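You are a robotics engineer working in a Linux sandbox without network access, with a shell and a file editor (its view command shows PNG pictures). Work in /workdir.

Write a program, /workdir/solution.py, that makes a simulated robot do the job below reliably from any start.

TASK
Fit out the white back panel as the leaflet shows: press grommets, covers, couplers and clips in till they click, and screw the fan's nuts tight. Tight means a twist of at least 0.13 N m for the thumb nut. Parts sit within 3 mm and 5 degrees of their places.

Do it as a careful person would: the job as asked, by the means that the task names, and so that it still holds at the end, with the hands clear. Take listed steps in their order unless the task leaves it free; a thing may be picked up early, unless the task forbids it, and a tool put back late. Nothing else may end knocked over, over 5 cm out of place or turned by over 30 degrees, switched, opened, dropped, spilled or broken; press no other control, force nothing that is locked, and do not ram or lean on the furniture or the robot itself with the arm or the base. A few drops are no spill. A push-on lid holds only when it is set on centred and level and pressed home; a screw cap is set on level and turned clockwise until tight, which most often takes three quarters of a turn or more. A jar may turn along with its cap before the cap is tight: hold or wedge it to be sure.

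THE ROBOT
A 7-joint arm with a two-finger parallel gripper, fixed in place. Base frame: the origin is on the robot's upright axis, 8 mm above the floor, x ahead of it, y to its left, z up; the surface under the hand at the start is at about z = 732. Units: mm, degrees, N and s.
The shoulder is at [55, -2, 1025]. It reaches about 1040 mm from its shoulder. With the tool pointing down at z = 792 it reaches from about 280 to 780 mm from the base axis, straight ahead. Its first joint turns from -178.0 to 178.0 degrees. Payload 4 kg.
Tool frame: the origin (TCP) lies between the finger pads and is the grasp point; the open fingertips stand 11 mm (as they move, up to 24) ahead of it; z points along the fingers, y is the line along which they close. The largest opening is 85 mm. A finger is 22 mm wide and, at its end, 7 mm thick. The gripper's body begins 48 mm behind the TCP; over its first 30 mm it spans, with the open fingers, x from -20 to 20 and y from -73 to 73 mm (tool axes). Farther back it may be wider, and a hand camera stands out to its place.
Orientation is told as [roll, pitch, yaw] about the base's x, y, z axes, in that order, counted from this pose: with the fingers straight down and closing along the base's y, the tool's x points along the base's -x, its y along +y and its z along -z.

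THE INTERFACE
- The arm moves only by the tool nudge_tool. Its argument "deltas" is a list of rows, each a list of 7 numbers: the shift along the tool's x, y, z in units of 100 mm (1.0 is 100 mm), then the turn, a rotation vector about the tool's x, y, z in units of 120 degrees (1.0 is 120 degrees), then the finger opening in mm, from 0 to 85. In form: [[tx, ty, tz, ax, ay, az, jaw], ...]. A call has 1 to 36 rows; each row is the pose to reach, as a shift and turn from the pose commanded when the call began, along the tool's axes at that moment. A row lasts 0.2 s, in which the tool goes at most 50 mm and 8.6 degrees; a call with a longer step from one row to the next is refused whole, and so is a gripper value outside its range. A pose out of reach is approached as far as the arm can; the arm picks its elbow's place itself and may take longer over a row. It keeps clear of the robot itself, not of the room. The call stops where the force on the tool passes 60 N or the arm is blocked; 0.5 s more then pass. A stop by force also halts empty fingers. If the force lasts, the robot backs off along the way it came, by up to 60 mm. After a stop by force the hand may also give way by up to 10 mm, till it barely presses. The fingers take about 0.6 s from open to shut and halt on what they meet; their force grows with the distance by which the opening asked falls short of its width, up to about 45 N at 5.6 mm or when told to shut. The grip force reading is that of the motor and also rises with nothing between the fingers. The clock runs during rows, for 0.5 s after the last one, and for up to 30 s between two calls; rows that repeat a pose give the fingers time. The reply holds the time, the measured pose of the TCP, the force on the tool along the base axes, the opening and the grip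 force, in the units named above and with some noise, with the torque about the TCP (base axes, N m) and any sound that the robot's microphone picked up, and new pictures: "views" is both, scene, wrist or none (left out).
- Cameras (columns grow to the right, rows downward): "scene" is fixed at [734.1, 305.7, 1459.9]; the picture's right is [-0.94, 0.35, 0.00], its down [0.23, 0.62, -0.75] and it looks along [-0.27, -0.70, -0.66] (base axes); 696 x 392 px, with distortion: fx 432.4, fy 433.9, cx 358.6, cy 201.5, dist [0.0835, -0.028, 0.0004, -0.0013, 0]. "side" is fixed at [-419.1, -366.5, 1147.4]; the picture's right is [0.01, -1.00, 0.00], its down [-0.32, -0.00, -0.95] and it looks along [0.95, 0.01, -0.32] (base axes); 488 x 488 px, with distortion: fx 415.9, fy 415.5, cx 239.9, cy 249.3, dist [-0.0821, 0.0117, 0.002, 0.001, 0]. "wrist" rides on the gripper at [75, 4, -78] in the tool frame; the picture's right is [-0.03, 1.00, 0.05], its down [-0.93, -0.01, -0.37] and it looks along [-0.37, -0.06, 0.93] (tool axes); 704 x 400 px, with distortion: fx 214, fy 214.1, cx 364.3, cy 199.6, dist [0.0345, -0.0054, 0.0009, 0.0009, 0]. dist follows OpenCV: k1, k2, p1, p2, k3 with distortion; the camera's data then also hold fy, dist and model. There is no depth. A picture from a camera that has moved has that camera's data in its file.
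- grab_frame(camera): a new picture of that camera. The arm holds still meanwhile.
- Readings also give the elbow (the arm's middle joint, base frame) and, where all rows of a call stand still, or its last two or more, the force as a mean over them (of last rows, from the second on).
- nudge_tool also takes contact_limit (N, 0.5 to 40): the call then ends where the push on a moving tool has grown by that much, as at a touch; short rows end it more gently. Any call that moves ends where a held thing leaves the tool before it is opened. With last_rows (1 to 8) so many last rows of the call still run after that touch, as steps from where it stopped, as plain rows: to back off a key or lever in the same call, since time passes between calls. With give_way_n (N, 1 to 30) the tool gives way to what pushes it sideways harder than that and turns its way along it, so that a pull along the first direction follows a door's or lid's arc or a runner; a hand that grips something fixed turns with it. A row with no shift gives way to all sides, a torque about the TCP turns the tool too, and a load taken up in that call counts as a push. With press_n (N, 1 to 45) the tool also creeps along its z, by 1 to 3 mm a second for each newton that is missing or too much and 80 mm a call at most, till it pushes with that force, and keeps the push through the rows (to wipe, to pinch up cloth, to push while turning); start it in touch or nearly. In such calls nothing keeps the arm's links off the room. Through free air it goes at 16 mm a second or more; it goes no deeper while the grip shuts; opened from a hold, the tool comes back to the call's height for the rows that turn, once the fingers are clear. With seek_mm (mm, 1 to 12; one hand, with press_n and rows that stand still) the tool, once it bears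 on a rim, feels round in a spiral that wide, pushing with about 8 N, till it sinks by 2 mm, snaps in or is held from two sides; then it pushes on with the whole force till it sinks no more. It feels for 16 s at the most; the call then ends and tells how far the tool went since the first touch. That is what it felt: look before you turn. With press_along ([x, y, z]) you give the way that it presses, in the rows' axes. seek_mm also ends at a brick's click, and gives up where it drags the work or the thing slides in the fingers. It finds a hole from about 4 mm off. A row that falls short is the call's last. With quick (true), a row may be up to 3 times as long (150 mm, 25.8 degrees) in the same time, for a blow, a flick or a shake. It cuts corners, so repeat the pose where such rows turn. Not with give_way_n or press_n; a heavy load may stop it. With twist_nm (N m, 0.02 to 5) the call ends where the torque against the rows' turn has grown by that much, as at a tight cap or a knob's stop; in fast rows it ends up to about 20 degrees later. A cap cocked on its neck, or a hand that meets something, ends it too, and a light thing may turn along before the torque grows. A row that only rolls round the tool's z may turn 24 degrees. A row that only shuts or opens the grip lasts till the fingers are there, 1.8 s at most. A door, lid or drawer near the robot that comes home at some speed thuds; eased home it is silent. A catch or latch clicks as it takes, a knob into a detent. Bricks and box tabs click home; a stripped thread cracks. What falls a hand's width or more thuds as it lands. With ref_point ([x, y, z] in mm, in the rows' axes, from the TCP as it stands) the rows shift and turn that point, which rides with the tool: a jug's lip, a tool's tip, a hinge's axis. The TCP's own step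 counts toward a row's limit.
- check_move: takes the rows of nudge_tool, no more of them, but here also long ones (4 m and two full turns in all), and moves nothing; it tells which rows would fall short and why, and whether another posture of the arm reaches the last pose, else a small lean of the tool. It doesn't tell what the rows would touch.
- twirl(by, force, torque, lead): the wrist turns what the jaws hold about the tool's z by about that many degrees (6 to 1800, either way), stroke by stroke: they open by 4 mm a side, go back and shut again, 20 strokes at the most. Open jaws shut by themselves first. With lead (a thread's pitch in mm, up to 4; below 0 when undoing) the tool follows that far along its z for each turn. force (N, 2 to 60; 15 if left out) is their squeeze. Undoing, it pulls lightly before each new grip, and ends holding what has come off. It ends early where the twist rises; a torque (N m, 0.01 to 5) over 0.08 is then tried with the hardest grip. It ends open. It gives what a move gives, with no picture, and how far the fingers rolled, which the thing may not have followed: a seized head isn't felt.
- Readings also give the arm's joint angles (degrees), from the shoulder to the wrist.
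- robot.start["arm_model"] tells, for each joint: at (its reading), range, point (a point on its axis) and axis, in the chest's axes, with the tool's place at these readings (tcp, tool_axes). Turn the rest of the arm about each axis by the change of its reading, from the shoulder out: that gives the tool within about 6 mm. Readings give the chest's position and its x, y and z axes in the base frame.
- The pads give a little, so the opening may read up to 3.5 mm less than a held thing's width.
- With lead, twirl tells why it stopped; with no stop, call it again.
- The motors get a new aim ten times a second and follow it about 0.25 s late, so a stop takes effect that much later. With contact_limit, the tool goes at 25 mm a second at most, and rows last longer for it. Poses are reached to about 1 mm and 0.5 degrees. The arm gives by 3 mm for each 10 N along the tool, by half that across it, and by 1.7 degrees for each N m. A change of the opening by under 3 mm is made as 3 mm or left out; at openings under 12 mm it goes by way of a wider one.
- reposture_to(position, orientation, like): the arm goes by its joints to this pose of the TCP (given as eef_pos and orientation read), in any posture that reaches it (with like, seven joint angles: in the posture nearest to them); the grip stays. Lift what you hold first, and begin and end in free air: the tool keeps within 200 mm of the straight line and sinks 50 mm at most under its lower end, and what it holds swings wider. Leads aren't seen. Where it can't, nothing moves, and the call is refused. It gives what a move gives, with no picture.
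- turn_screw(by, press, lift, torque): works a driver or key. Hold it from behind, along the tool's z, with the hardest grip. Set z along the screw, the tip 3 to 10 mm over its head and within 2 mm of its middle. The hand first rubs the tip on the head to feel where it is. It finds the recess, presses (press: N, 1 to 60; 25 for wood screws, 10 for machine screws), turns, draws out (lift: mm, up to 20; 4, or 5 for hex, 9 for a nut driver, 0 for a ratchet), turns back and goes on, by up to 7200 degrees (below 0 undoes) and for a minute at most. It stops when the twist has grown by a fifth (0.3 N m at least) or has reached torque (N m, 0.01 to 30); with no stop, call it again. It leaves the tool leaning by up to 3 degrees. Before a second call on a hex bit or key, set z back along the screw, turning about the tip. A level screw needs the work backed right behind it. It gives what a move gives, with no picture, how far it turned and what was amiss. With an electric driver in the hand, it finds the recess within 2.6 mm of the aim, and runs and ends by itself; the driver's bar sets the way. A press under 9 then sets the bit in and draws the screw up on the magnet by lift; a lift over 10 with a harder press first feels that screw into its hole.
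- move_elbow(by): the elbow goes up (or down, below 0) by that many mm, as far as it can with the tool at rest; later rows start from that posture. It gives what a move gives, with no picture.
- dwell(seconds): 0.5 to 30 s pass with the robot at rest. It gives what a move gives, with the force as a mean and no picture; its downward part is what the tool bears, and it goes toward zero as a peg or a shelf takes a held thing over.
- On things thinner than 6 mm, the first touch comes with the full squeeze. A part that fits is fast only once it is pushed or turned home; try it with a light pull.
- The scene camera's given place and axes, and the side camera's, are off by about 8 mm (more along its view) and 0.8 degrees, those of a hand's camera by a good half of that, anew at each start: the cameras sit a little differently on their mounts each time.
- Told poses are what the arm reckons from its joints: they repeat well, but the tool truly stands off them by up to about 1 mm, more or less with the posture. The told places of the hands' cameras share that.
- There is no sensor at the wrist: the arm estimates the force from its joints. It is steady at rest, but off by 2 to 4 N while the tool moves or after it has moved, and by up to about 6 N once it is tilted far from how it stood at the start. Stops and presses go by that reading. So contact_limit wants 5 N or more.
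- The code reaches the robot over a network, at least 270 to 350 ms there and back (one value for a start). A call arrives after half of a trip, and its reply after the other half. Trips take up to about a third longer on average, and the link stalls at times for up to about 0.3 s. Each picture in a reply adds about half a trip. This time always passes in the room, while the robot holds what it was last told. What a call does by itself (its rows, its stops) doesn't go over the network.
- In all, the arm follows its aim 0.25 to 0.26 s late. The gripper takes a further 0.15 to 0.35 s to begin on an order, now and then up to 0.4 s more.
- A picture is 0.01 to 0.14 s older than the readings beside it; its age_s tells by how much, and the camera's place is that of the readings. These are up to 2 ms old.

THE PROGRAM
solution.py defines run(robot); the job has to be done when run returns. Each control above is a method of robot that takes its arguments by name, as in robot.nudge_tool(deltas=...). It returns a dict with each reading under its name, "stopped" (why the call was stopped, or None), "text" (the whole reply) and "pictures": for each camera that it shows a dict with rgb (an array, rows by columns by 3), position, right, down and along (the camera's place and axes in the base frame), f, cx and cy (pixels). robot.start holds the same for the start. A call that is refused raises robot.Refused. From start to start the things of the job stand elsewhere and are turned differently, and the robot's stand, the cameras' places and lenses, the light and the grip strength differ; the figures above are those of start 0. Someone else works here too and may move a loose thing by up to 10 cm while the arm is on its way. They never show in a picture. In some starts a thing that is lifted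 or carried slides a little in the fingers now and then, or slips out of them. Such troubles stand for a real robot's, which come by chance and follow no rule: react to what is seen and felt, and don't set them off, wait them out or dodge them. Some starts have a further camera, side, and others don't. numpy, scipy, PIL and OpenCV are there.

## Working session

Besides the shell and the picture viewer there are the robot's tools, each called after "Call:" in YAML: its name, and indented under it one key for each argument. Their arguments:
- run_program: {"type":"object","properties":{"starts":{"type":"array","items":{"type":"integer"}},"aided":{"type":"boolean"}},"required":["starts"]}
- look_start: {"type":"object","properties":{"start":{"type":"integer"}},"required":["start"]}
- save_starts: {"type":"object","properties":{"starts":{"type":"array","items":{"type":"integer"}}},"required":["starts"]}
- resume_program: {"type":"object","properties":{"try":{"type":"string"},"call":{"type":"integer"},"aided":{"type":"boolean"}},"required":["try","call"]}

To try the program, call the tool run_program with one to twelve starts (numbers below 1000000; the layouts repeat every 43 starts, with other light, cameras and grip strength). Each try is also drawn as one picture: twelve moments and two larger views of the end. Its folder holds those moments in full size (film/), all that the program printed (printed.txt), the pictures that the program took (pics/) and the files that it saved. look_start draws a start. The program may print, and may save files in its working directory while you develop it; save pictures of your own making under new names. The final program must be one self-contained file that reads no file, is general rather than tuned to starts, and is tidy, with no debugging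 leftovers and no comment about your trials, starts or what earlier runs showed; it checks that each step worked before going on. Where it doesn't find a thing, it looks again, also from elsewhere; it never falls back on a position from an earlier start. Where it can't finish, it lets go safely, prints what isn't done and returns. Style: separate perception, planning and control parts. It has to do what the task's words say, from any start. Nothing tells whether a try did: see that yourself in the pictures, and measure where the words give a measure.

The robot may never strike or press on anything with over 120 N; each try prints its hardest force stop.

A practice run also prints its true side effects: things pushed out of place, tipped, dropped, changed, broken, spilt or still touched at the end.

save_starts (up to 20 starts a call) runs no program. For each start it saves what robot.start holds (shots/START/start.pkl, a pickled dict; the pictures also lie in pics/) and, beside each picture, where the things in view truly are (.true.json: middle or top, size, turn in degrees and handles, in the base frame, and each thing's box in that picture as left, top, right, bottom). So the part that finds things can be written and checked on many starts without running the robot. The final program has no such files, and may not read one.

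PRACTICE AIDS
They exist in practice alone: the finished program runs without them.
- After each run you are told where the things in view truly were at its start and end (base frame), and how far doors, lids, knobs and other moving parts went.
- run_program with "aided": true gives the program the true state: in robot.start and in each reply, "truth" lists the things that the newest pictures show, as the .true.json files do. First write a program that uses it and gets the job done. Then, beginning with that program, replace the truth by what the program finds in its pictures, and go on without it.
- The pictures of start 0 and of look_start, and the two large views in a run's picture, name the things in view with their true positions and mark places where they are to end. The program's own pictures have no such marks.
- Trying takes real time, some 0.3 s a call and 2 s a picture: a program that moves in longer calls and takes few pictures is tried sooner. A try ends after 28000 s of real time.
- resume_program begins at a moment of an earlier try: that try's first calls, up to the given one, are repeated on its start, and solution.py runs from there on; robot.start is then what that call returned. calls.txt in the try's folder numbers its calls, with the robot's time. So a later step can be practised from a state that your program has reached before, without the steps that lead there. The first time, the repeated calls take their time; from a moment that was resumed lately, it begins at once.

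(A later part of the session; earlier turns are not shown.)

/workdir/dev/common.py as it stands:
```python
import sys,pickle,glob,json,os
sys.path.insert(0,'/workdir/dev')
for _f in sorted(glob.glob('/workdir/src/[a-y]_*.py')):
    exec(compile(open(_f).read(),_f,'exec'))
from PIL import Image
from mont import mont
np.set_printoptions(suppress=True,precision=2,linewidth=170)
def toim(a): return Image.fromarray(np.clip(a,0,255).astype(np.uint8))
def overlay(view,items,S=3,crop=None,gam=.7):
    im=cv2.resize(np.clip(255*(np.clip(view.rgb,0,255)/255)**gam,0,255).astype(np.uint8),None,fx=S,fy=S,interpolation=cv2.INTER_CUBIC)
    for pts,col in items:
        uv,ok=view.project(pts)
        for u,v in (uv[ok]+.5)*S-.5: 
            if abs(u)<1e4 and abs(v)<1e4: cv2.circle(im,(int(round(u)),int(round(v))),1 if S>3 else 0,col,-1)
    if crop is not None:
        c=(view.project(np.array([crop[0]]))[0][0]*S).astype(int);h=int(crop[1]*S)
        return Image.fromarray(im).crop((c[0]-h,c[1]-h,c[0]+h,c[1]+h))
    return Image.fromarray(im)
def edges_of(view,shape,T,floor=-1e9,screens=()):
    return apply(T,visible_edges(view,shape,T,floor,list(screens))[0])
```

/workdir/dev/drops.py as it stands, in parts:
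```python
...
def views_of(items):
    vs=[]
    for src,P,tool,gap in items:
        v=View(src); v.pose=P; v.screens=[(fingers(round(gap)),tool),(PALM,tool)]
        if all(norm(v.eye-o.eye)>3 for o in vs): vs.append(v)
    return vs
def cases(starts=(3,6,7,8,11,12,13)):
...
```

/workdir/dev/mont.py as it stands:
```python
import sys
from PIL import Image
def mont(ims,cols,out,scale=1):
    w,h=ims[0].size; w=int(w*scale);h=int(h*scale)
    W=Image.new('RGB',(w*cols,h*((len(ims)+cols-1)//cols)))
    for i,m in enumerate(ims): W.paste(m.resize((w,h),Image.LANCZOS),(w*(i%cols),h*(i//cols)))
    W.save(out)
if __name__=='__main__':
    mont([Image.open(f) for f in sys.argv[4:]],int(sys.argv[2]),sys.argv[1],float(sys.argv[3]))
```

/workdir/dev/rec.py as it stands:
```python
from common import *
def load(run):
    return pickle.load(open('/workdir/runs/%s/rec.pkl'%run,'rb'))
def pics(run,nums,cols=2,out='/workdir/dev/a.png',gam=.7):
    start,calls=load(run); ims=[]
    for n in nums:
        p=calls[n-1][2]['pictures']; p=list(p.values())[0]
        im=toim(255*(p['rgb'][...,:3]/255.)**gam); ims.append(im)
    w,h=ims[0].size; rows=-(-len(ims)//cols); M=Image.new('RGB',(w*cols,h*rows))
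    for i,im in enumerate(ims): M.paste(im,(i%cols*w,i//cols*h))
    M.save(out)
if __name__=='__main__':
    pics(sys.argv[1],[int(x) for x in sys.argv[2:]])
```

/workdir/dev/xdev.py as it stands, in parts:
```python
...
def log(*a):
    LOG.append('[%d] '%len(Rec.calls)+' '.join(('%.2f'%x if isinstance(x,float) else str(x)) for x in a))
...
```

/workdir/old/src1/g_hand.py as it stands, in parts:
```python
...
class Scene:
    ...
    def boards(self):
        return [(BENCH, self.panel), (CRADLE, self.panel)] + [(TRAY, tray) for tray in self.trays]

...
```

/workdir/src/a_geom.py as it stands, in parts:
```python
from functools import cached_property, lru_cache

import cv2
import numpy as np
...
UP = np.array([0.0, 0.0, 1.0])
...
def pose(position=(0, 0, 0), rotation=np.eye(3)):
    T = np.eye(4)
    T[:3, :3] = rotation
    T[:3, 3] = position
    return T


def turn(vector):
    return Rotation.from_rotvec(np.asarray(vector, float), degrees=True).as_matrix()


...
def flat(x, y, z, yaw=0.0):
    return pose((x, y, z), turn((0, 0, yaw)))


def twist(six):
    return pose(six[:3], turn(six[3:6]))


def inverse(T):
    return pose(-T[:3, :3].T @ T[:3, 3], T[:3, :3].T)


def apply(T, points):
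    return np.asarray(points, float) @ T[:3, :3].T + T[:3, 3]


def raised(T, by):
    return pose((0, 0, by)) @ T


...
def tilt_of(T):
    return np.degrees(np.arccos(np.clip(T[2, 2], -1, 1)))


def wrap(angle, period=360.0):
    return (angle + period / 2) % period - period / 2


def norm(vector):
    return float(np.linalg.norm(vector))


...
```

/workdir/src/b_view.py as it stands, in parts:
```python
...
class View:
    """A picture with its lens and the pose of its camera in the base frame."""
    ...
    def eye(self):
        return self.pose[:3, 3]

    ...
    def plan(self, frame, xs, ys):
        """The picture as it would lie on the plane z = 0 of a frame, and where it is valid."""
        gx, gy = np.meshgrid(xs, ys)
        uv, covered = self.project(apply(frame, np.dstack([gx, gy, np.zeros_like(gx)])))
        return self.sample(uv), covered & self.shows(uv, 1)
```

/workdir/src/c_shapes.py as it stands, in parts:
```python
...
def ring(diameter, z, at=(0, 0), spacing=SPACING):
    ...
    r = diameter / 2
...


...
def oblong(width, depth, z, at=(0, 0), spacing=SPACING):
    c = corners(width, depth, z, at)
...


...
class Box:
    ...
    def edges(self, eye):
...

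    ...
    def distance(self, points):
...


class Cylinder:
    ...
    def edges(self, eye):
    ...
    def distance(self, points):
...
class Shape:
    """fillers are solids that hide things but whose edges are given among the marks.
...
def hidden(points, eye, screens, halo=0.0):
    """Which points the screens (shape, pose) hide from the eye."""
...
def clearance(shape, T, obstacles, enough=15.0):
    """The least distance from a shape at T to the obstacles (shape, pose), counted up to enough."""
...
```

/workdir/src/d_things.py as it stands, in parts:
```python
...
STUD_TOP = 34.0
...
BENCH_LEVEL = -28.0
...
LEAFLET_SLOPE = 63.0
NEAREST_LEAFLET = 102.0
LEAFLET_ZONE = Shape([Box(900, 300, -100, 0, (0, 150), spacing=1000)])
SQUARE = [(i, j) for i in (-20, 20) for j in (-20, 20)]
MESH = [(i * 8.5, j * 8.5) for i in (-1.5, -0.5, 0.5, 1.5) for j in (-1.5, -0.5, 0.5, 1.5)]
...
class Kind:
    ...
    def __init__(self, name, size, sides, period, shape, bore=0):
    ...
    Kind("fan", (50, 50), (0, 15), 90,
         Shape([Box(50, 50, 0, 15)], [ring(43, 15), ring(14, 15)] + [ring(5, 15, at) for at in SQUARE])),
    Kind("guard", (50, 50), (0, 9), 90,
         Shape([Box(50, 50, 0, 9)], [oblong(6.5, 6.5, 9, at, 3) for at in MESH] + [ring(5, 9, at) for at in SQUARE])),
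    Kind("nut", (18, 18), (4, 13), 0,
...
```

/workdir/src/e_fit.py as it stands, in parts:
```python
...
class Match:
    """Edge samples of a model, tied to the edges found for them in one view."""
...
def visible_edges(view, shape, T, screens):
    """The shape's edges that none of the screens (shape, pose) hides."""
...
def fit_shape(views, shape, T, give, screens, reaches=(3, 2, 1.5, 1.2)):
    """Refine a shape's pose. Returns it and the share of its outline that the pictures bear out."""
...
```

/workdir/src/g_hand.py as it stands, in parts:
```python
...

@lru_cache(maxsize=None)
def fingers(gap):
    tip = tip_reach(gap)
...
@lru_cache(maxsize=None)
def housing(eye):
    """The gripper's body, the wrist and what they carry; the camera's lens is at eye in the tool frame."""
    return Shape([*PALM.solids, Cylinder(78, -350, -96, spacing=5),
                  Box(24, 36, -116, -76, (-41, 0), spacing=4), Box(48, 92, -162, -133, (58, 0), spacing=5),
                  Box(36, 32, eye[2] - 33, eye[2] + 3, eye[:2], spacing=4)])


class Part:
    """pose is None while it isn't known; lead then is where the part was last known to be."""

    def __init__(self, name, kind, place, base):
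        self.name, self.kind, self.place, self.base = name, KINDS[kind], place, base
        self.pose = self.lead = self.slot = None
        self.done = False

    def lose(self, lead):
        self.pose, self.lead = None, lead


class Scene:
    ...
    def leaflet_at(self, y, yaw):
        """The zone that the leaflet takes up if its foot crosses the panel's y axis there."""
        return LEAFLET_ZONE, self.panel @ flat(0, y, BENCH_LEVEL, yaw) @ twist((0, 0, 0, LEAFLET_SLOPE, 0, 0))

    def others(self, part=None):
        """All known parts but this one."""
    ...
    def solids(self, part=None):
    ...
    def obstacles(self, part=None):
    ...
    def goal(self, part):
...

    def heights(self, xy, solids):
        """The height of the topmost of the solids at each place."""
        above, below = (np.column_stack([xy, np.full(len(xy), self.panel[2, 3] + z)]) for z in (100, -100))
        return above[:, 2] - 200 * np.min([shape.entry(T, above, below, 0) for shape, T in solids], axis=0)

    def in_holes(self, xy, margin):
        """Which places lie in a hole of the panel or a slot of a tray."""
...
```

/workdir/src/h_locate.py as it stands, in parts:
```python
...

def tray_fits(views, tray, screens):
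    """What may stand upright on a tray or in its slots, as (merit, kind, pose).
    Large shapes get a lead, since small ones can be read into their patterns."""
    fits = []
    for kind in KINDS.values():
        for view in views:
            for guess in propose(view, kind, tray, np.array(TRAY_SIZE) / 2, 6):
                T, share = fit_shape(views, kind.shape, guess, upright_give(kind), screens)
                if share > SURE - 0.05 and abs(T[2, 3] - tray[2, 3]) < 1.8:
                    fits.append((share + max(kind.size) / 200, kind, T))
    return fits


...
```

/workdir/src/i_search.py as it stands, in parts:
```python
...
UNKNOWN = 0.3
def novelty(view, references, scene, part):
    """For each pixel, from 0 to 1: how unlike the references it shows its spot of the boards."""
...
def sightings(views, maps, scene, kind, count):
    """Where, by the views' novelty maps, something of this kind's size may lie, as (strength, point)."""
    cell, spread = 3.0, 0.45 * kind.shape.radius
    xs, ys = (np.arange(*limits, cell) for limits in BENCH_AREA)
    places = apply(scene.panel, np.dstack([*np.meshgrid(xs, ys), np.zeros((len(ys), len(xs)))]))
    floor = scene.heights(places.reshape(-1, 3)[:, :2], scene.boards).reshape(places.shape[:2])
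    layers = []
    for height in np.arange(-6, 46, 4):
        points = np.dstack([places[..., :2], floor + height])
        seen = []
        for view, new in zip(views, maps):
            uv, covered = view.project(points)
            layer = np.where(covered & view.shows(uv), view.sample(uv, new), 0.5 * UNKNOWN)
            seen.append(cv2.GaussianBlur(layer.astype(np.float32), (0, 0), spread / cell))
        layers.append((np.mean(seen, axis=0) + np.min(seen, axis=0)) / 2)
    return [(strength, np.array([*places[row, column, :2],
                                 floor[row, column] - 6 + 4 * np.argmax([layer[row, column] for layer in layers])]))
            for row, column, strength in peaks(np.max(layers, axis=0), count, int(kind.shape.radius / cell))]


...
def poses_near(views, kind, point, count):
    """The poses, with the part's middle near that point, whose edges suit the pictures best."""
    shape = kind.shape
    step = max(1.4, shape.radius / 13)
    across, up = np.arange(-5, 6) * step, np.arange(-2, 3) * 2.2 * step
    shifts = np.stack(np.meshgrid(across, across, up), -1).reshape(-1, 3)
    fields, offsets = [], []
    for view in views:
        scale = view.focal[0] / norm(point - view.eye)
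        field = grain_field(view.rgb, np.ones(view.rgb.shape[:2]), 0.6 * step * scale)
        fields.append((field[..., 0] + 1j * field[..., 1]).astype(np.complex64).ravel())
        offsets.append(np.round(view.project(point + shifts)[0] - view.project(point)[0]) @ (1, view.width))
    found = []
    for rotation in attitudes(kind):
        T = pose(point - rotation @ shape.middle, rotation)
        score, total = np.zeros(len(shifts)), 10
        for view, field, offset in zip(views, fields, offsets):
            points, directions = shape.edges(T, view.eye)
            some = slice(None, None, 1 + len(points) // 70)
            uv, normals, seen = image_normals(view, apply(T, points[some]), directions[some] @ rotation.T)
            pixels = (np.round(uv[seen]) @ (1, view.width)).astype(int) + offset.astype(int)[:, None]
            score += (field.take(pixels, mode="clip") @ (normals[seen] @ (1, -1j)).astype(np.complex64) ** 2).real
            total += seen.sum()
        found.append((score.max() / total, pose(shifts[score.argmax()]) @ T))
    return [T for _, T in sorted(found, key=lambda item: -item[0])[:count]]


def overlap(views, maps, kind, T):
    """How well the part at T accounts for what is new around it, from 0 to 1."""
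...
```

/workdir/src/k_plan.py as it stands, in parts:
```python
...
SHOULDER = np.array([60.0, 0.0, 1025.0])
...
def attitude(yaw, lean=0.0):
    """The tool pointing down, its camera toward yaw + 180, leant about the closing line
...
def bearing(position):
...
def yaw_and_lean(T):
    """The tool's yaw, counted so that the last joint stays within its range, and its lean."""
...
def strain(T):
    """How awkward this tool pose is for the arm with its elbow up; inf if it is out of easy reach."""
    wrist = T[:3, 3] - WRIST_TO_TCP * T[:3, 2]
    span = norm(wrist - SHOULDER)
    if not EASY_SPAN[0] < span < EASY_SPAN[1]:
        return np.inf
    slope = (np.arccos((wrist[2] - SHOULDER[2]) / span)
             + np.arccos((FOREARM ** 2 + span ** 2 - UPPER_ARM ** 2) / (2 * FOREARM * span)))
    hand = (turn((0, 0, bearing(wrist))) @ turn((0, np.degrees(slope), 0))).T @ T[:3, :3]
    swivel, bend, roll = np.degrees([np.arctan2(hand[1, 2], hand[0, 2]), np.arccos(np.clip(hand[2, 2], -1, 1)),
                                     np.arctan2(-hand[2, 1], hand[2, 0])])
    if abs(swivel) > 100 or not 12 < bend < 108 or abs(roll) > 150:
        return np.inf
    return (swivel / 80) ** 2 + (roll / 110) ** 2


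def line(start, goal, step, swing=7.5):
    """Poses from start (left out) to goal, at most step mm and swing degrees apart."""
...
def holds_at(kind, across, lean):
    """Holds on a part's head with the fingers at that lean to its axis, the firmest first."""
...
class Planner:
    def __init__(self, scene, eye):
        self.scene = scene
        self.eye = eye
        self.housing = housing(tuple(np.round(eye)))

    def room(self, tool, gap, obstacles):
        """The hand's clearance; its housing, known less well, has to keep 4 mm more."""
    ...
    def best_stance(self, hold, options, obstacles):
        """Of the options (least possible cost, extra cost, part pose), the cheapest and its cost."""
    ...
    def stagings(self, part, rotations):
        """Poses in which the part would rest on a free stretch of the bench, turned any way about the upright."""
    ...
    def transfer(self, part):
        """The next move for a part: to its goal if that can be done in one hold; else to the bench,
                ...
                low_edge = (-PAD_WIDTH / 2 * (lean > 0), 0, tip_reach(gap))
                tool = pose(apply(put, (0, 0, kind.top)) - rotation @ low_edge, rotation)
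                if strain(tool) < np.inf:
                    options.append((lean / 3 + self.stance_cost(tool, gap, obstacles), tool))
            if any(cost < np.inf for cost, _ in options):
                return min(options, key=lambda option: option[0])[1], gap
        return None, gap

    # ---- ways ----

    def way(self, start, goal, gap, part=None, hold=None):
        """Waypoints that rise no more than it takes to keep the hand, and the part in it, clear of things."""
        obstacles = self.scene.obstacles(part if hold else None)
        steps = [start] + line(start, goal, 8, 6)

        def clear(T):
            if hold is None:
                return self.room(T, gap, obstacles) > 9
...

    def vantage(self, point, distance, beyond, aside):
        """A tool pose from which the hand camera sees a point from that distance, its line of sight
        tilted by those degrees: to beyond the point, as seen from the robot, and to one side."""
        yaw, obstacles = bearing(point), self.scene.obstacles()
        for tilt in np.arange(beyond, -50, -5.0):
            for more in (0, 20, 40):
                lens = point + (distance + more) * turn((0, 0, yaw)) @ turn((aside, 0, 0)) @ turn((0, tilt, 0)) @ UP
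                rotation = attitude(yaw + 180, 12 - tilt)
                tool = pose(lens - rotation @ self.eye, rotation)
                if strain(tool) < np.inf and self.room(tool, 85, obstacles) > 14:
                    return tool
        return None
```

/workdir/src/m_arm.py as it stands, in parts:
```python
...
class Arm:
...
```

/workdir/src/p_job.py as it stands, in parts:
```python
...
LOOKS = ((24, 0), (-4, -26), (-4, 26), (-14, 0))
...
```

```bash
cd /workdir && python3 - <<'E'
s=open('src/i_search.py').read()
s=s.replace("for height in np.arange(-6, 46, 4):","for height in np.arange(2, 46, 4):").replace("floor[row, column] - 6 + 4 *","floor[row, column] + 2 + 4 *")
s=s.replace("np.arange(-2, 3) * 2.2 * step","np.arange(-3, 5) * 2.0 * step")
s+='''

def implausible(scene, part, T):
    """By how many mm the part at T would sink into the boards or hang in the air."""
    skin = apply(T, part.kind.shape.skin)
    skin = skin[~scene.in_holes(skin[:, :2], 2.5)]
    sunk = -min(shape.distance(place, skin).min(initial=0) for shape, place in scene.boards)
    return max(sunk, clearance(part.kind.shape, T, scene.solids(part)))


def search(views, references, scene, part):
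    """The likeliest pose of a part that may lie any way, and the share of its outline that is seen."""
    kind, screens = part.kind, scene.solids(part)
    maps = [novelty(view, references, scene, part) for view in views]
    give = (5, 5, 6, 12, 12, 12 if kind.period else 0)
    flip = pose(kind.shape.middle, turn((180, 0, 0))) @ pose(-kind.shape.middle)

    def judged(guess):
        T, share = fit_shape(views, kind.shape, guess, give, screens, (5, 3.5, 2.5, 1.5, 1.2))
        shown = np.mean([len(visible_edges(view, kind.shape, T, screens)[0]) for view in views])
        merit = ((share - 0.4) * np.sqrt(shown / len(kind.shape.edges(np.eye(4), (0, 50, 150))[0]))
                 + 0.4 * overlap(views, maps, kind, T) - 0.04 * max(0, implausible(scene, part, T) - 2)
                 - 0.06 * (tilt_of(T) > 150))
        return merit, share, T

    spots = [point for strength, point in sightings(views, maps, scene, kind, 3) if strength > UNKNOWN + 0.1]
    for T in (part.lead, part.slot):
        if T is not None:
            spots.append(np.r_[T[:2, 3], scene.heights(T[None, :2, 3], scene.boards) + 6])
    best = (-1.0, 0.0, None)
    for spot in spots:
        fits = sorted((judged(T) for T in poses_near(views, kind, spot, 30)), key=lambda fit: -fit[0])
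        twins = [judged(raised(T @ twin, up)) for _, _, T in fits[:2] for twin in (np.eye(4), flip) for up in (0, 6)]
        best = max([best, fits[0], *twins], key=lambda fit: fit[0])
        if best[0] > 0.5:
            break
    return best
'''
open('src/i_search.py','w').write(s)
s=open('src/d_things.py').read()
s=s.replace('''[ring(43, 15), ring(14, 15)] + [ring(5, 15, at) for at in SQUARE])),''','''[ring(43, 15), ring(14, 15)] + [ring(5, z, at) for at in SQUARE for z in (0, 15)])),''')
s=s.replace('''Shape([Box(50, 50, 0, 9)], [oblong(6.5, 6.5, 9, at, 3) for at in MESH] + [ring(5, 9, at) for at in SQUARE])),''','''Shape([Box(50, 50, 0, 9)], [oblong(6.5, 6.5, z, at, 3) for at in MESH for z in (0, 9)]
               + [ring(5, z, at) for at in SQUARE for z in (0, 9)])),''')
open('src/d_things.py','w').write(s)
E
cd dev && cat > t20.py <<'E'
from drops import *
import time
known={}
for k,S,vs,part,refs in cases([int(a) for a in sys.argv[1:]]):
    if 'true' not in k or k['true']['centre'][2]<600 or len(vs)<2: continue
    for p in S.parts:
        if (k['start'],p.name) in known: p.pose=known[k['start'],p.name]
    t=time.time(); kind=part.kind; c=np.array(k['true']['centre'])
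    merit,share,T=search(vs,refs,S,part)
    e=apply(T,kind.shape.middle)-c
    ok=norm(e)<3 and abs(tilt_of(T)-k['true']['tilt'])<7
    if ok: known[k['start'],part.name]=T
    print(k['start'],part.name,'merit %.2f share %.2f imp %.1f'%(merit,share,implausible(S,part,T)),'err %.1f'%norm(e),'tilt %.0f/%d'%(tilt_of(T),k['true']['tilt']),'OK' if ok else 'BAD','%.0fs'%(time.time()-t),flush=True)
pickle.dump(known,open('found%s.pkl'%sys.argv[1],'wb'))
E
export OMP_NUM_THREADS=1; (python3 t20.py 3 6 7 13 > o1.txt 2>&1 & python3 t20.py 8 11 12 > o2.txt 2>&1; wait); cat o1.txt o2.txt | awk '/BAD/ || /Error/ || /line/ {print; next} {for(i=1;i<=NF;i++) if($i=="merit" && $(i+1)<0.45) print}'; cat o1.txt o2.txt | grep -c OK
```

```text
3 small grommet merit 0.48 share 0.59 imp -0.0 err 2.8 tilt 7/66 BAD 10s
13 aerial coupler merit 0.41 share 0.65 imp 1.1 err 1.7 tilt 0/0 OK 7s
8 clip 1 merit 0.06 share 0.41 imp 0.2 err 19.8 tilt 72/90 BAD 17s
8 nut 1 merit 0.22 share 0.42 imp 3.5 err 16.0 tilt 23/0 BAD 13s
12 large grommet merit 0.44 share 0.69 imp 0.6 err 1.1 tilt 26/26 OK 7s
12 guard merit 0.50 share 0.87 imp 1.9 err 267.2 tilt 40/24 BAD 14s
81
```

```bash
cd /workdir && python3 - <<'E'
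s=open('src/i_search.py').read()
s=s.replace('''        shown = np.mean([len(visible_edges(view, kind.shape, T, screens)[0]) for view in views])
''','''        shown = np.mean([len(Match(view, T, *visible_edges(view, kind.shape, T, screens), 1).points) for view in views])
''')
open('src/i_search.py','w').write(s)
E
cd dev && cat > t21.py <<'E'
from drops import *
M=Image.new('RGB',(4*400,8*150))
for r,s in enumerate((3,5,6,7,8,11,12,13)):
    refs,home,ks=pickle.load(open('/workdir/dev/drops%d.pkl'%s,'rb')); vs=[View(x[0]) for x in refs]
    for v,x in zip(vs,refs): v.pose=x[1]
    P=ks[0]['panel']
    for c,i in enumerate((0,5,7,9)):
        rgb,ok=vs[i].plan(P@flat(0,0,BENCH_LEVEL),np.arange(-500,500,2.5),np.arange(400,25,-2.5))
        M.paste(toim(rgb*ok[...,None]),(400*c,150*r))
M.save('a.png')
for f in sorted(glob.glob('/workdir/shots/*/pics/*.true.json'),key=lambda f:int(f.split('/')[3])):
    t=json.load(open(f)); t=t if isinstance(t,list) else t.get('things',t)
    d={x['name']:x for x in t}
    if 'leaflet' in d and 'back panel' in d and 'scene' in f and int(f.split('/')[3])<43:
        p=d['back panel']; P=flat(*p['centre'],p['yaw']); l=d['leaflet']
        print(f.split('/')[3],apply(inverse(P),l['centre']).round(),round(wrap(l['yaw']-p['yaw'])),l['size'],'stud r %.0f'%norm((apply(P,(105,45,0))-SHOULDER)[:2]),end=' | ')
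E
python3 t21.py | sed 's/  */ /g'
```

```text
4 [-12. 257. 94.] 11 [420.0, 193.0, 265.0] stud r 600 | 10 [ 8. 218. 93.] -3 [420.0, 193.0, 265.0] stud r 523 | 12 [-103. 247. 93.] 0 [420.0, 193.0, 265.0] stud r 588 | 13 [ 92. 278. 94.] -12 [420.0, 193.0, 265.0] stud r 625 | 22 [ 59. 249. 93.] -8 [420.0, 193.0, 265.0] stud r 565 | 32 [-31. 265. 93.] -5 [420.0, 193.0, 265.0] stud r 580 | 35 [-98. 243. 93.] -6 [420.0, 193.0, 265.0] stud r 569 | 36 [ -1. 245. 94.] -9 [420.0, 193.0, 265.0] stud r 629 | 40 [ 46. 237. 94.] -9 [420.0, 193.0, 265.0] stud r 614 | 
```

View /workdir/dev/a.png

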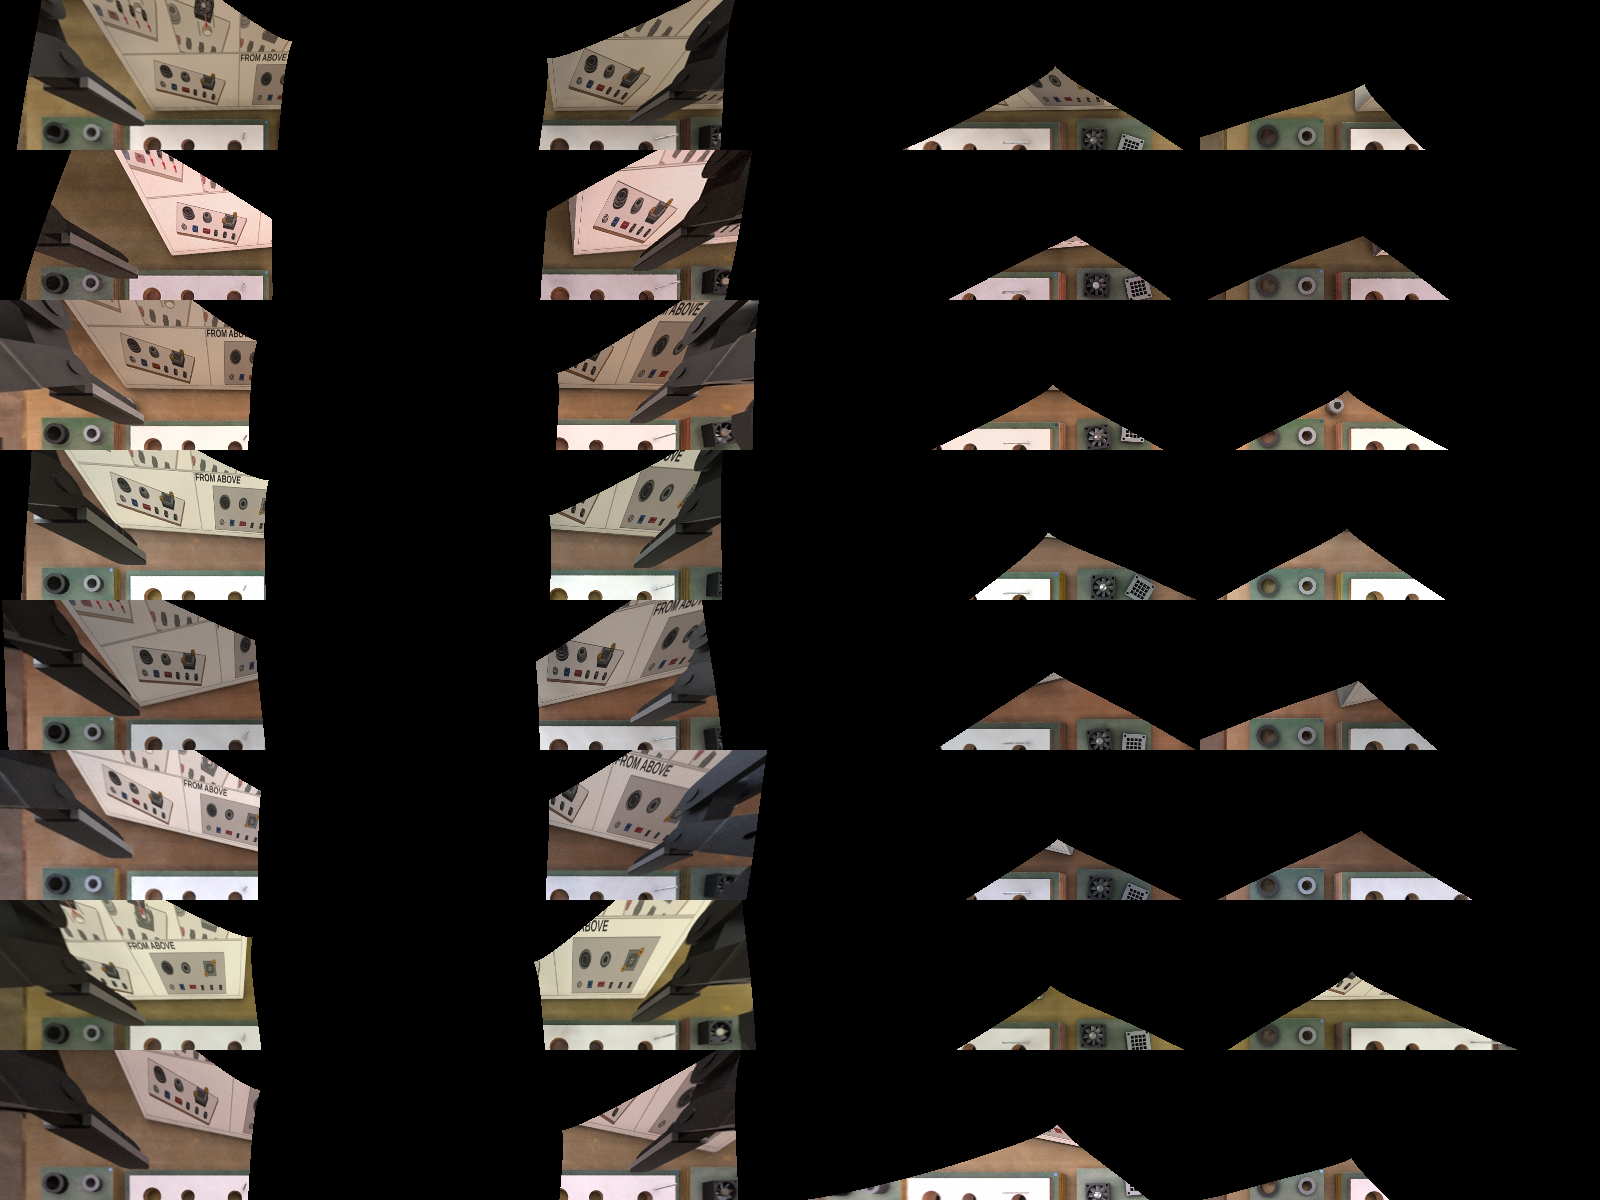

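```bash
cd /workdir && grep -h inhand runs/009_start*/printed.txt | awk '{print $3}' | sort -n | head -12 | tr '\n' ' '; python3 - <<'E'
s=open('src/h_locate.py').read()
s=s.replace('''def tray_fits(''','''def find_leaflet(views, scene):
    """The line along which the leaflet stands on the bench, as its y and yaw in the panel's frame,
    or None. The paper is less red than the wood before it."""
    xs, ys = np.arange(-110, 111, 2.0), np.arange(85, 300, 2.0)
    x, y = np.meshgrid(xs, ys)
    bench = scene.panel @ flat(0, 0, BENCH_LEVEL)
    points = apply(bench, np.column_stack([x.ravel(), y.ravel(), np.zeros(x.size)]))
    samples = []
    for view in views:
        rgb, valid = view.plan(bench, xs, ys)
        valid &= ~hidden(points, view.eye, [*view.screens, *scene.boards[1:]], 3).reshape(x.shape)
        samples.append(np.column_stack([x[valid], y[valid], np.log((rgb[..., 2] + 10) / (rgb[..., 0] + 10))[valid]]))
    x, y, blue = np.vstack(samples).T
    best = (0.08, None)
    for yaw in np.arange(-20, 20.5, 1.0):
        across = np.clip((y - x * np.tan(np.radians(yaw))) / 2, 0, None).astype(int)
        sums, counts = (np.convolve(np.bincount(across, weights, 200), np.ones(7))[:200] for weights in (blue, None))
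        rise = np.where(np.minimum(counts[7:], counts[:-7]) > 250,
                        (sums / (counts + 1e-6))[7:] - (sums / (counts + 1e-6))[:-7], 0)
        if rise.max() > best[0]:
            best = (rise.max(), (2.0 * (rise.argmax() + 1), yaw))
    return best[1]


def tray_fits(''')
open('src/h_locate.py','w').write(s)
E
cd dev && cat > t21.py <<'E'
from drops import *
M=Image.new('RGB',(4*400,4*200))
for r,s in enumerate((3,5,6,7,8,11,12,13)):
    refs,home,ks=pickle.load(open('/workdir/dev/drops%d.pkl'%s,'rb')); vs=views_of(refs)
    P=ks[0]['panel']; S=Scene(P); f=find_leaflet([vs[0],vs[1],vs[5]],S); print(s,f)
    for c,i in enumerate((0,5)):
        rgb,ok=vs[i].plan(P@flat(0,0,BENCH_LEVEL),np.arange(-200,200,1.),np.arange(270,70,-1.))
        im=np.clip(255*(np.clip(rgb,0,255)/255)**.7*ok[...,None],0,255).astype(np.uint8).copy()
        if f: cv2.line(im,(0,int(270-f[0]+200*np.tan(np.radians(f[1])))),(400,int(270-f[0]-200*np.tan(np.radians(f[1])))),(0,255,0))
        M.paste(toim(im),(400*(c+2*(r%2)),200*(r//2)))
M.save('a.png')
E
python3 t21.py
```

```text
0.32 0.33 0.34 0.61 0.64 0.65 0.66 0.67 0.67 0.67 0.68 0.69 3 (np.float64(126.0), np.float64(0.0))
5 (np.float64(144.0), np.float64(5.0))
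6 (np.float64(178.0), np.float64(-1.0))
7 (np.float64(192.0), np.float64(-4.0))
8 (np.float64(170.0), np.float64(13.0))
11 (np.float64(182.0), np.float64(-14.0))
12 (np.float64(152.0), np.float64(1.0))
13 (np.float64(200.0), np.float64(-11.0))
```

View /workdir/dev/a.png

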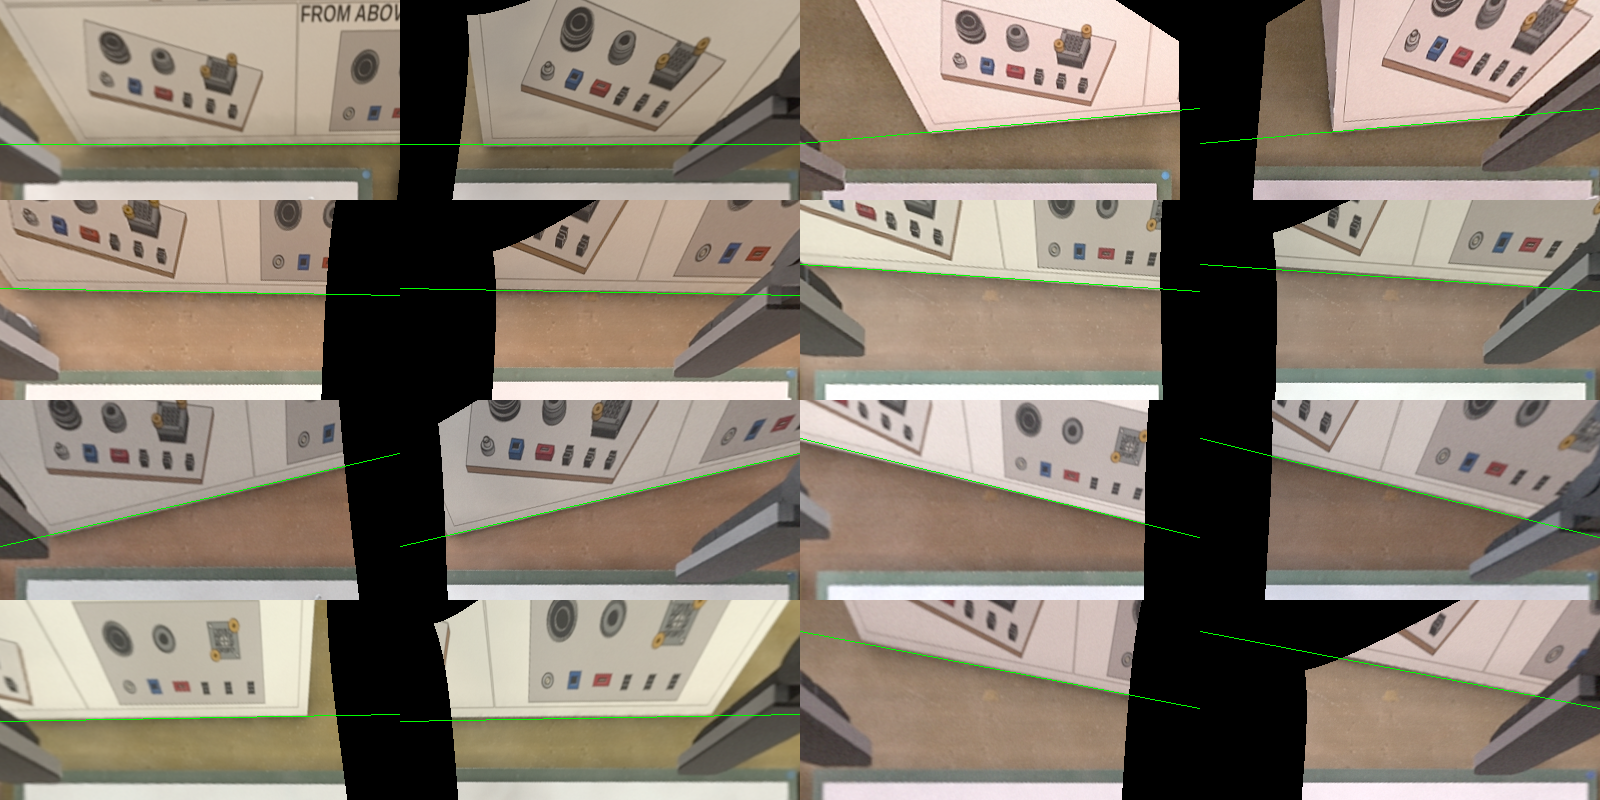

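```bash
cd /workdir && python3 - <<'E'
s=open('src/d_things.py').read()
s=s.replace('LEAFLET_ZONE = Shape([Box(900, 300, -100, 0, (0, 150), spacing=1000)])\n','')
open('src/d_things.py','w').write(s)
s=open('src/g_hand.py').read()
s=s.replace('''        return LEAFLET_ZONE, self.panel @ flat(0, y, BENCH_LEVEL, yaw) @ twist((0, 0, 0, LEAFLET_SLOPE, 0, 0))
''','''        xs = np.arange(-340.0, 341.0)
        xs = xs[y + xs * np.sin(np.radians(yaw)) >= min(y, NEAREST_LEAFLET)]
        zone = Shape([Box(np.ptp(xs), 300, -100, 3, (xs.mean(), 150), spacing=1000)])
        return zone, self.panel @ flat(0, y, BENCH_LEVEL, yaw) @ twist((0, 0, 0, LEAFLET_SLOPE, 0, 0))
''')
s=s.replace('''    def heights(self''','''    def entered(self, part):
        """Whether the part is in its hole or on its studs."""
        offset = inverse(self.goal(part)) @ part.pose
        return norm(offset[:2, 3]) < 2.5 and tilt_of(offset) < 9 and -3 < offset[2, 3] < part.entry - 3

    def heights(self''')
s=s.replace('''    """pose is None while it isn't known; lead then is where the part was last known to be."""
''','''    """pose is None while it isn't known; lead then is where the part was last known to be.
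    slot is where it was first seen; entry is how far over its place it meets its hole or stud."""
''')
s=s.replace('''        self.done = False
''','''        self.entry = self.kind.peg or STUD_TOP - place[2]
        self.done = False
''')
open('src/g_hand.py','w').write(s)

s=open('src/k_plan.py').read()
s=s.replace("not 12 < bend < 108","not 20 < bend < 108")
s=s.replace('''    def __init__(self, scene, eye):
        self.scene = scene
        self.eye = eye
        self.housing = housing(tuple(np.round(eye)))
''','''    def __init__(self, scene, camera):
        self.scene = scene
        self.camera = camera
        self.housing = housing(camera[:3, 3])
''')
a=s.index('    def vantage(')
s=s[:a]+'''    def vantage(self, point, distance, beyond, aside):
        """A tool pose from which the hand camera sees a point from about that distance, its line of sight
        tilted by about those degrees: to beyond the point, as seen from the robot, and to one side."""
        yaw, options = bearing(point), []
        for more, off in product((0, 25, 55), (0, -10, 10, -22, 22, -36, 36)):
            lens = point + (distance + more) * turn((0, 0, yaw)) @ turn((aside, 0, 0)) @ turn((0, beyond + off, 0)) @ UP
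            for roll, lean in product((0, -35, 35, -70, 70), (0, -10, 10, -20, 20, 30)):
                rotation = attitude(yaw + 180 + roll, lean)
                tool = pose(lens - rotation @ self.camera[:3, 3], rotation)
                x, y, z = apply(inverse(tool @ self.camera), point)
                if abs(x) < 0.8 * z and -0.5 * z < y < 0.2 * z:
                    cost = (x / z / 0.6) ** 2 + ((y / z + 0.15) / 0.3) ** 2 + abs(off) / 5 + more / 25 + abs(roll) / 50
                    options.append((cost, tool))
        for _, tool in sorted(options, key=lambda option: option[0]):
            if strain(tool) < 1.2 and self.room(tool, 85, self.scene.obstacles()) > 14:
                return tool
        return None
'''
s=s.replace('''    # ---- ways ----
''','''    def twirl_stance(self, part, put):
        """The upright hold, and the nut's pose in it, for turning a nut that sits on its stud at put."""
        hold = holds_at(part.kind, 0, 0)[0]
        poses = [put @ S for S in part.kind.symmetries]
        options = [(0.0, abs(wrap(yaw_and_lean(hold.tool(T))[0] - bearing(T[:3, 3]) - 180)) / 30, T) for T in poses]
        return hold, self.best_stance(hold, options, self.scene.obstacles(part))[1]

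    def aside(self, part, hold, rotation):
        """Where on the bench a part that is held so, and turned so, can be put down."""
        options = [(0.0, 0.0, T) for T in self.stagings(part, [rotation])]
        return self.best_stance(hold, options, self.scene.obstacles(part))[1]

    # ---- ways ----
''')
open('src/k_plan.py','w').write(s)
s=open('src/g_hand.py').read()
s=s.replace("@lru_cache(maxsize=None)\ndef housing","def housing")
open('src/g_hand.py','w').write(s)
s=open('src/a_geom.py').read()
s=s.replace("lru_cache\n","lru_cache\nfrom itertools import product\n",1)
open('src/a_geom.py','w').write(s)
E
cd dev && cat > t22.py <<'E'
from drops import *
import time
known={}
for f in glob.glob('found*.pkl'): known.update(pickle.load(open(f,'rb')))
for k,S,vs,part,refs in cases([int(a) for a in sys.argv[1:]]):
    if (k['start'],part.name) not in known: continue
    cam=inverse(k['views'][0][2])@k['views'][0][1]; P=Planner(S,cam)
    S.leaflet=S.leaflet_at(*find_leaflet([refs[0],refs[1],refs[5]],S))
    done=True
    for p in S.parts:
        if p is part: done=False
        p.pose=S.goal(p) if done else p.slot
    part.pose=known[k['start'],part.name]; t=time.time()
    if clearance(part.kind.shape,part.pose,S.others(part))<-2: continue
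    D=inverse(S.panel)@part.pose; out=''
    nv=sum(P.vantage(part.pose[:3,3],165,*l) is not None for l in LOOKS[:3])
    for n in range(4):
        m=P.transfer(part)
        if m is None: out+=' NONE'; break
        a,b=m.hold.tool(m.pick),m.hold.tool(m.put)
        out+=' -> %s(%.0f,%.0f c%.0f)'%('goal' if m.final else 'tilt%.0f'%tilt_of(m.put),yaw_and_lean(a)[1],yaw_and_lean(b)[1],m.hold.cost)
        part.pose=m.put
        if m.final: break
    if tilt_of(D)>10 or 'tilt' in out or 'NONE' in out or nv<3: print(k['start'],part.name,D[:3,3].round(),'tilt %.0f'%tilt_of(D),'nv',nv,out,'%.0fs'%(time.time()-t),flush=True)
E
export OMP_NUM_THREADS=1; (python3 t22.py 3 6 7 13 > o1.txt 2>&1 & python3 t22.py 8 11 12 > o2.txt 2>&1; wait); cat o1.txt o2.txt | sed 's/  */ /g'
```

```text
3 large cover [-178. 16. -11.] tilt 51 nv 3 -> goal(-37,13 c7) 2s
3 aerial coupler [-179. -18. -18.] tilt 70 nv 3 NONE 5s
3 clip 3 [179. -73. -17.] tilt 88 nv 3 NONE 3s
3 fan [209. 28. 3.] tilt 179 nv 3 -> tilt90(39,-50 c4) -> tilt0(-50,40 c4) -> goal(0,0 c2) 3s
3 nut 1 [281. 18. -4.] tilt 90 nv 3 -> tilt78(-0,-12 c0) -> goal(-45,33 c5) 2s
6 large cover [-189. 25. -13.] tilt 40 nv 3 -> goal(-40,0 c2) 0s
6 clip 1 [256. -95. -5.] tilt 91 nv 3 NONE 12s
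6 clip 2 [186. -72. -17.] tilt 88 nv 3 NONE 6s
6 nut 1 [293. 21. -8.] tilt 48 nv 3 -> goal(21,-26 c7) 2s
7 large grommet [-182. 28. -7.] tilt 66 nv 3 -> tilt0(32,-33 c5) -> goal(0,0 c1) 2s
7 large cover [-260. -10. 1.] tilt 26 nv 3 -> goal(-7,19 c3) 0s
7 clip 1 [244. -53. -5.] tilt 90 nv 3 -> tilt78(-10,-22 c3) -> goal(-45,33 c4) 4s
7 clip 2 [176. -87. -17.] tilt 90 nv 3 NONE 3s
7 clip 3 [184. -76. -17.] tilt 90 nv 3 NONE 13s
13 small grommet [ -18. -157. -20.] tilt 177 nv 3 -> tilt177(3,3 c1) -> tilt177(3,3 c0) -> tilt177(3,3 c0) -> tilt177(3,3 c0) 4s
13 small cover [-187. -53. -17.] tilt 24 nv 3 -> goal(-24,0 c2) 0s
13 network coupler [-165. -195. -18.] tilt 92 nv 3 -> tilt78(-12,2 c2) -> goal(-45,33 c6) 1s
13 clip 1 [ 28. -141. -21.] tilt 88 nv 3 -> tilt78(-2,-12 c2) -> goal(-45,33 c4) 3s
13 clip 2 [ 301. -108. -1.] tilt 89 nv 3 -> tilt0(49,-40 c3) -> goal(0,0 c1) 1s
13 fan [99. 31. 18.] tilt 52 nv 3 -> goal(32,-19 c3) 0s
13 nut 1 [125. -3. 4.] tilt 46 nv 3 -> goal(-18,26 c6) 7s
13 nut 2 [130. 54. 4.] tilt 47 nv 3 NONE 20s
8 large grommet [-183. 35. -6.] tilt 66 nv 3 -> goal(59,-7 c2) 0s
8 large cover [-332. -21. -6.] tilt 23 nv 3 -> goal(23,0 c1) 0s
8 clip 2 [181. -18. -17.] tilt 91 nv 3 NONE 6s
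8 fan [187. 40. -3.] tilt 150 nv 3 -> tilt150(-30,0 c3) -> tilt78(20,-52 c1) -> tilt0(38,-40 c4) -> goal(0,0 c2) 3s
11 small grommet [-182. 15. -6.] tilt 62 nv 3 -> tilt78(-1,16 c1) -> goal(-45,33 c4) 10s
11 network coupler [-270. -185. -19.] tilt 90 nv 3 -> tilt78(10,-2 c2) -> goal(-45,33 c6) 1s
11 clip 1 [ 35. -129. -22.] tilt 90 nv 3 -> tilt78(-10,2 c3) -> goal(-45,33 c4) 1s
11 fan [242. 26. 3.] tilt 180 nv 3 -> tilt78(50,-52 c4) -> tilt0(-52,26 c4) -> goal(0,0 c2) 3s
11 nut 1 [116. -16. 8.] tilt 89 nv 3 -> tilt78(-9,2 c0) -> goal(-45,33 c5) 2s
12 large grommet [-325. 60. -5.] tilt 26 nv 3 -> goal(-7,19 c3) 0s
12 video coupler [-34. -13. 8.] tilt 78 nv 3 -> tilt78(-12,-12 c3) -> tilt78(-8,-8 c1) -> tilt78(-8,-8 c1) -> tilt78(-8,-8 c1) 9s
12 clip 1 [ 168. -190. -11.] tilt 178 nv 3 -> tilt178(0,-0 c1) -> tilt178(-0,-0 c1) -> tilt178(-0,-0 c1) -> tilt178(-0,-0 c1) 4s
12 clip 2 [263. -59. -1.] tilt 89 nv 3 -> tilt78(-9,2 c1) -> tilt78(-8,-8 c1) -> tilt78(-8,-8 c1) -> tilt78(-8,-8 c1) 7s
12 nut 1 [298. -61. -8.] tilt 48 nv 3 -> goal(-35,13 c2) 0s
```

```bash
cd /workdir
cd dev && cat > t23.py <<'E'
from common import *
for r in (320,380,450,520,600):
    for lean in (55,45,30,-30,-42):
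        print(r,'%4d'%lean,' '.join('%4.1f'%min(9,strain(pose((60+r,0,735),attitude(180+y,lean)))) for y in range(0,181,15)))
rs=[]
for f in glob.glob('/workdir/shots/*/pics/*.true.json'):
    t=json.load(open(f)); t=t if isinstance(t,list) else t.get('things',t)
    d={x['name']:x for x in t}
    if 'back panel' in d:
        p=d['back panel']; P=flat(*p['centre'],p['yaw'])
        rs.append([norm((apply(P,(*a,0))-SHOULDER)[:2]) for a in ((0,-160),(-110,-160),(110,-160),(-285,-175),(285,-175),(105,45),(-100,28))])
print(np.min(rs,0),np.max(rs,0),len(rs))
E
python3 t23.py
```

```text
320   55  9.0  9.0  9.0  9.0  9.0  9.0  9.0  9.0  9.0  9.0  9.0  9.0  9.0
320   45  9.0  9.0  9.0  9.0  9.0  9.0  9.0  9.0  9.0  9.0  9.0  9.0  9.0
320   30  9.0  9.0  9.0  9.0  9.0  9.0  9.0  9.0  9.0  9.0  9.0  9.0  9.0
320  -30  0.0  0.0  0.0  0.1  0.1  0.2  0.4  0.8  1.6  9.0  9.0  9.0  9.0
320  -42  0.0  0.0  0.0  0.1  0.1  0.2  0.4  0.7  1.4  9.0  9.0  9.0  9.0
380   55  9.0  9.0  9.0  9.0  9.0  9.0  9.0  9.0  9.0  9.0  9.0  9.0  9.0
380   45  9.0  9.0  9.0  9.0  9.0  9.0  9.0  9.0  9.0  9.0  9.0  9.0  9.0
380   30  9.0  9.0  9.0  9.0  9.0  9.0  9.0  9.0  9.0  9.0  9.0  9.0  9.0
380  -30  0.0  0.0  0.0  0.1  0.1  0.2  0.4  0.7  1.2  9.0  9.0  9.0  9.0
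380  -42  0.0  0.0  0.0  0.1  0.2  0.2  0.4  0.7  1.2  9.0  9.0  9.0  9.0
450   55  9.0  9.0  9.0  9.0  9.0  9.0  9.0  9.0  9.0  9.0  9.0  9.0  9.0
450   45  9.0  9.0  9.0  9.0  9.0  9.0  9.0  9.0  9.0  9.0  9.0  9.0  9.0
450   30  9.0  9.0  9.0  9.0  2.7  2.2  2.0  1.9  9.0  9.0  9.0  9.0  9.0
450  -30  0.0  0.0  0.0  0.1  0.2  0.3  0.4  0.6  0.9  9.0  9.0  9.0  9.0
450  -42  0.0  0.0  0.0  0.1  0.2  0.3  0.4  0.6  1.1  9.0  9.0  9.0  9.0
520   55  9.0  9.0  9.0  9.0  9.0  9.0  2.2  2.0  1.9  9.0  9.0  9.0  9.0
520   45  9.0  9.0  9.0  9.0  9.0  2.3  2.0  1.9  1.9  9.0  9.0  9.0  9.0
520   30  9.0  9.0  9.0  2.6  2.0  1.8  1.7  1.7  1.8  9.0  9.0  9.0  9.0
520  -30  0.0  0.0  0.1  0.1  0.2  0.3  0.4  0.5  0.8  1.2  9.0  9.0  9.0
520  -42  9.0  9.0  0.1  0.1  0.2  0.3  0.4  0.6  1.0  9.0  9.0  9.0  9.0
600   55  9.0  9.0  9.0  9.0  2.8  2.2  1.9  9.0  9.0  9.0  9.0  9.0  9.0
600   45  9.0  9.0  9.0  3.2  2.3  1.9  1.7  1.7  9.0  9.0  9.0  9.0  9.0
600   30  9.0  9.0  9.0  1.7  1.5  1.4  1.4  1.5  1.6  9.0  9.0  9.0  9.0
600  -30  9.0  9.0  9.0  9.0  0.2  0.3  0.4  0.6  0.7  1.0  9.0  9.0  9.0
600  -42  9.0  9.0  9.0  9.0  9.0  0.4  0.5  0.6  0.9  1.3  9.0  9.0  9.0
[299.26 302.08 302.72 367.68 363.2  505.37 486.36] [472.06 485.95 483.97 546.82 570.67 684.3  668.4 ] 141
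```

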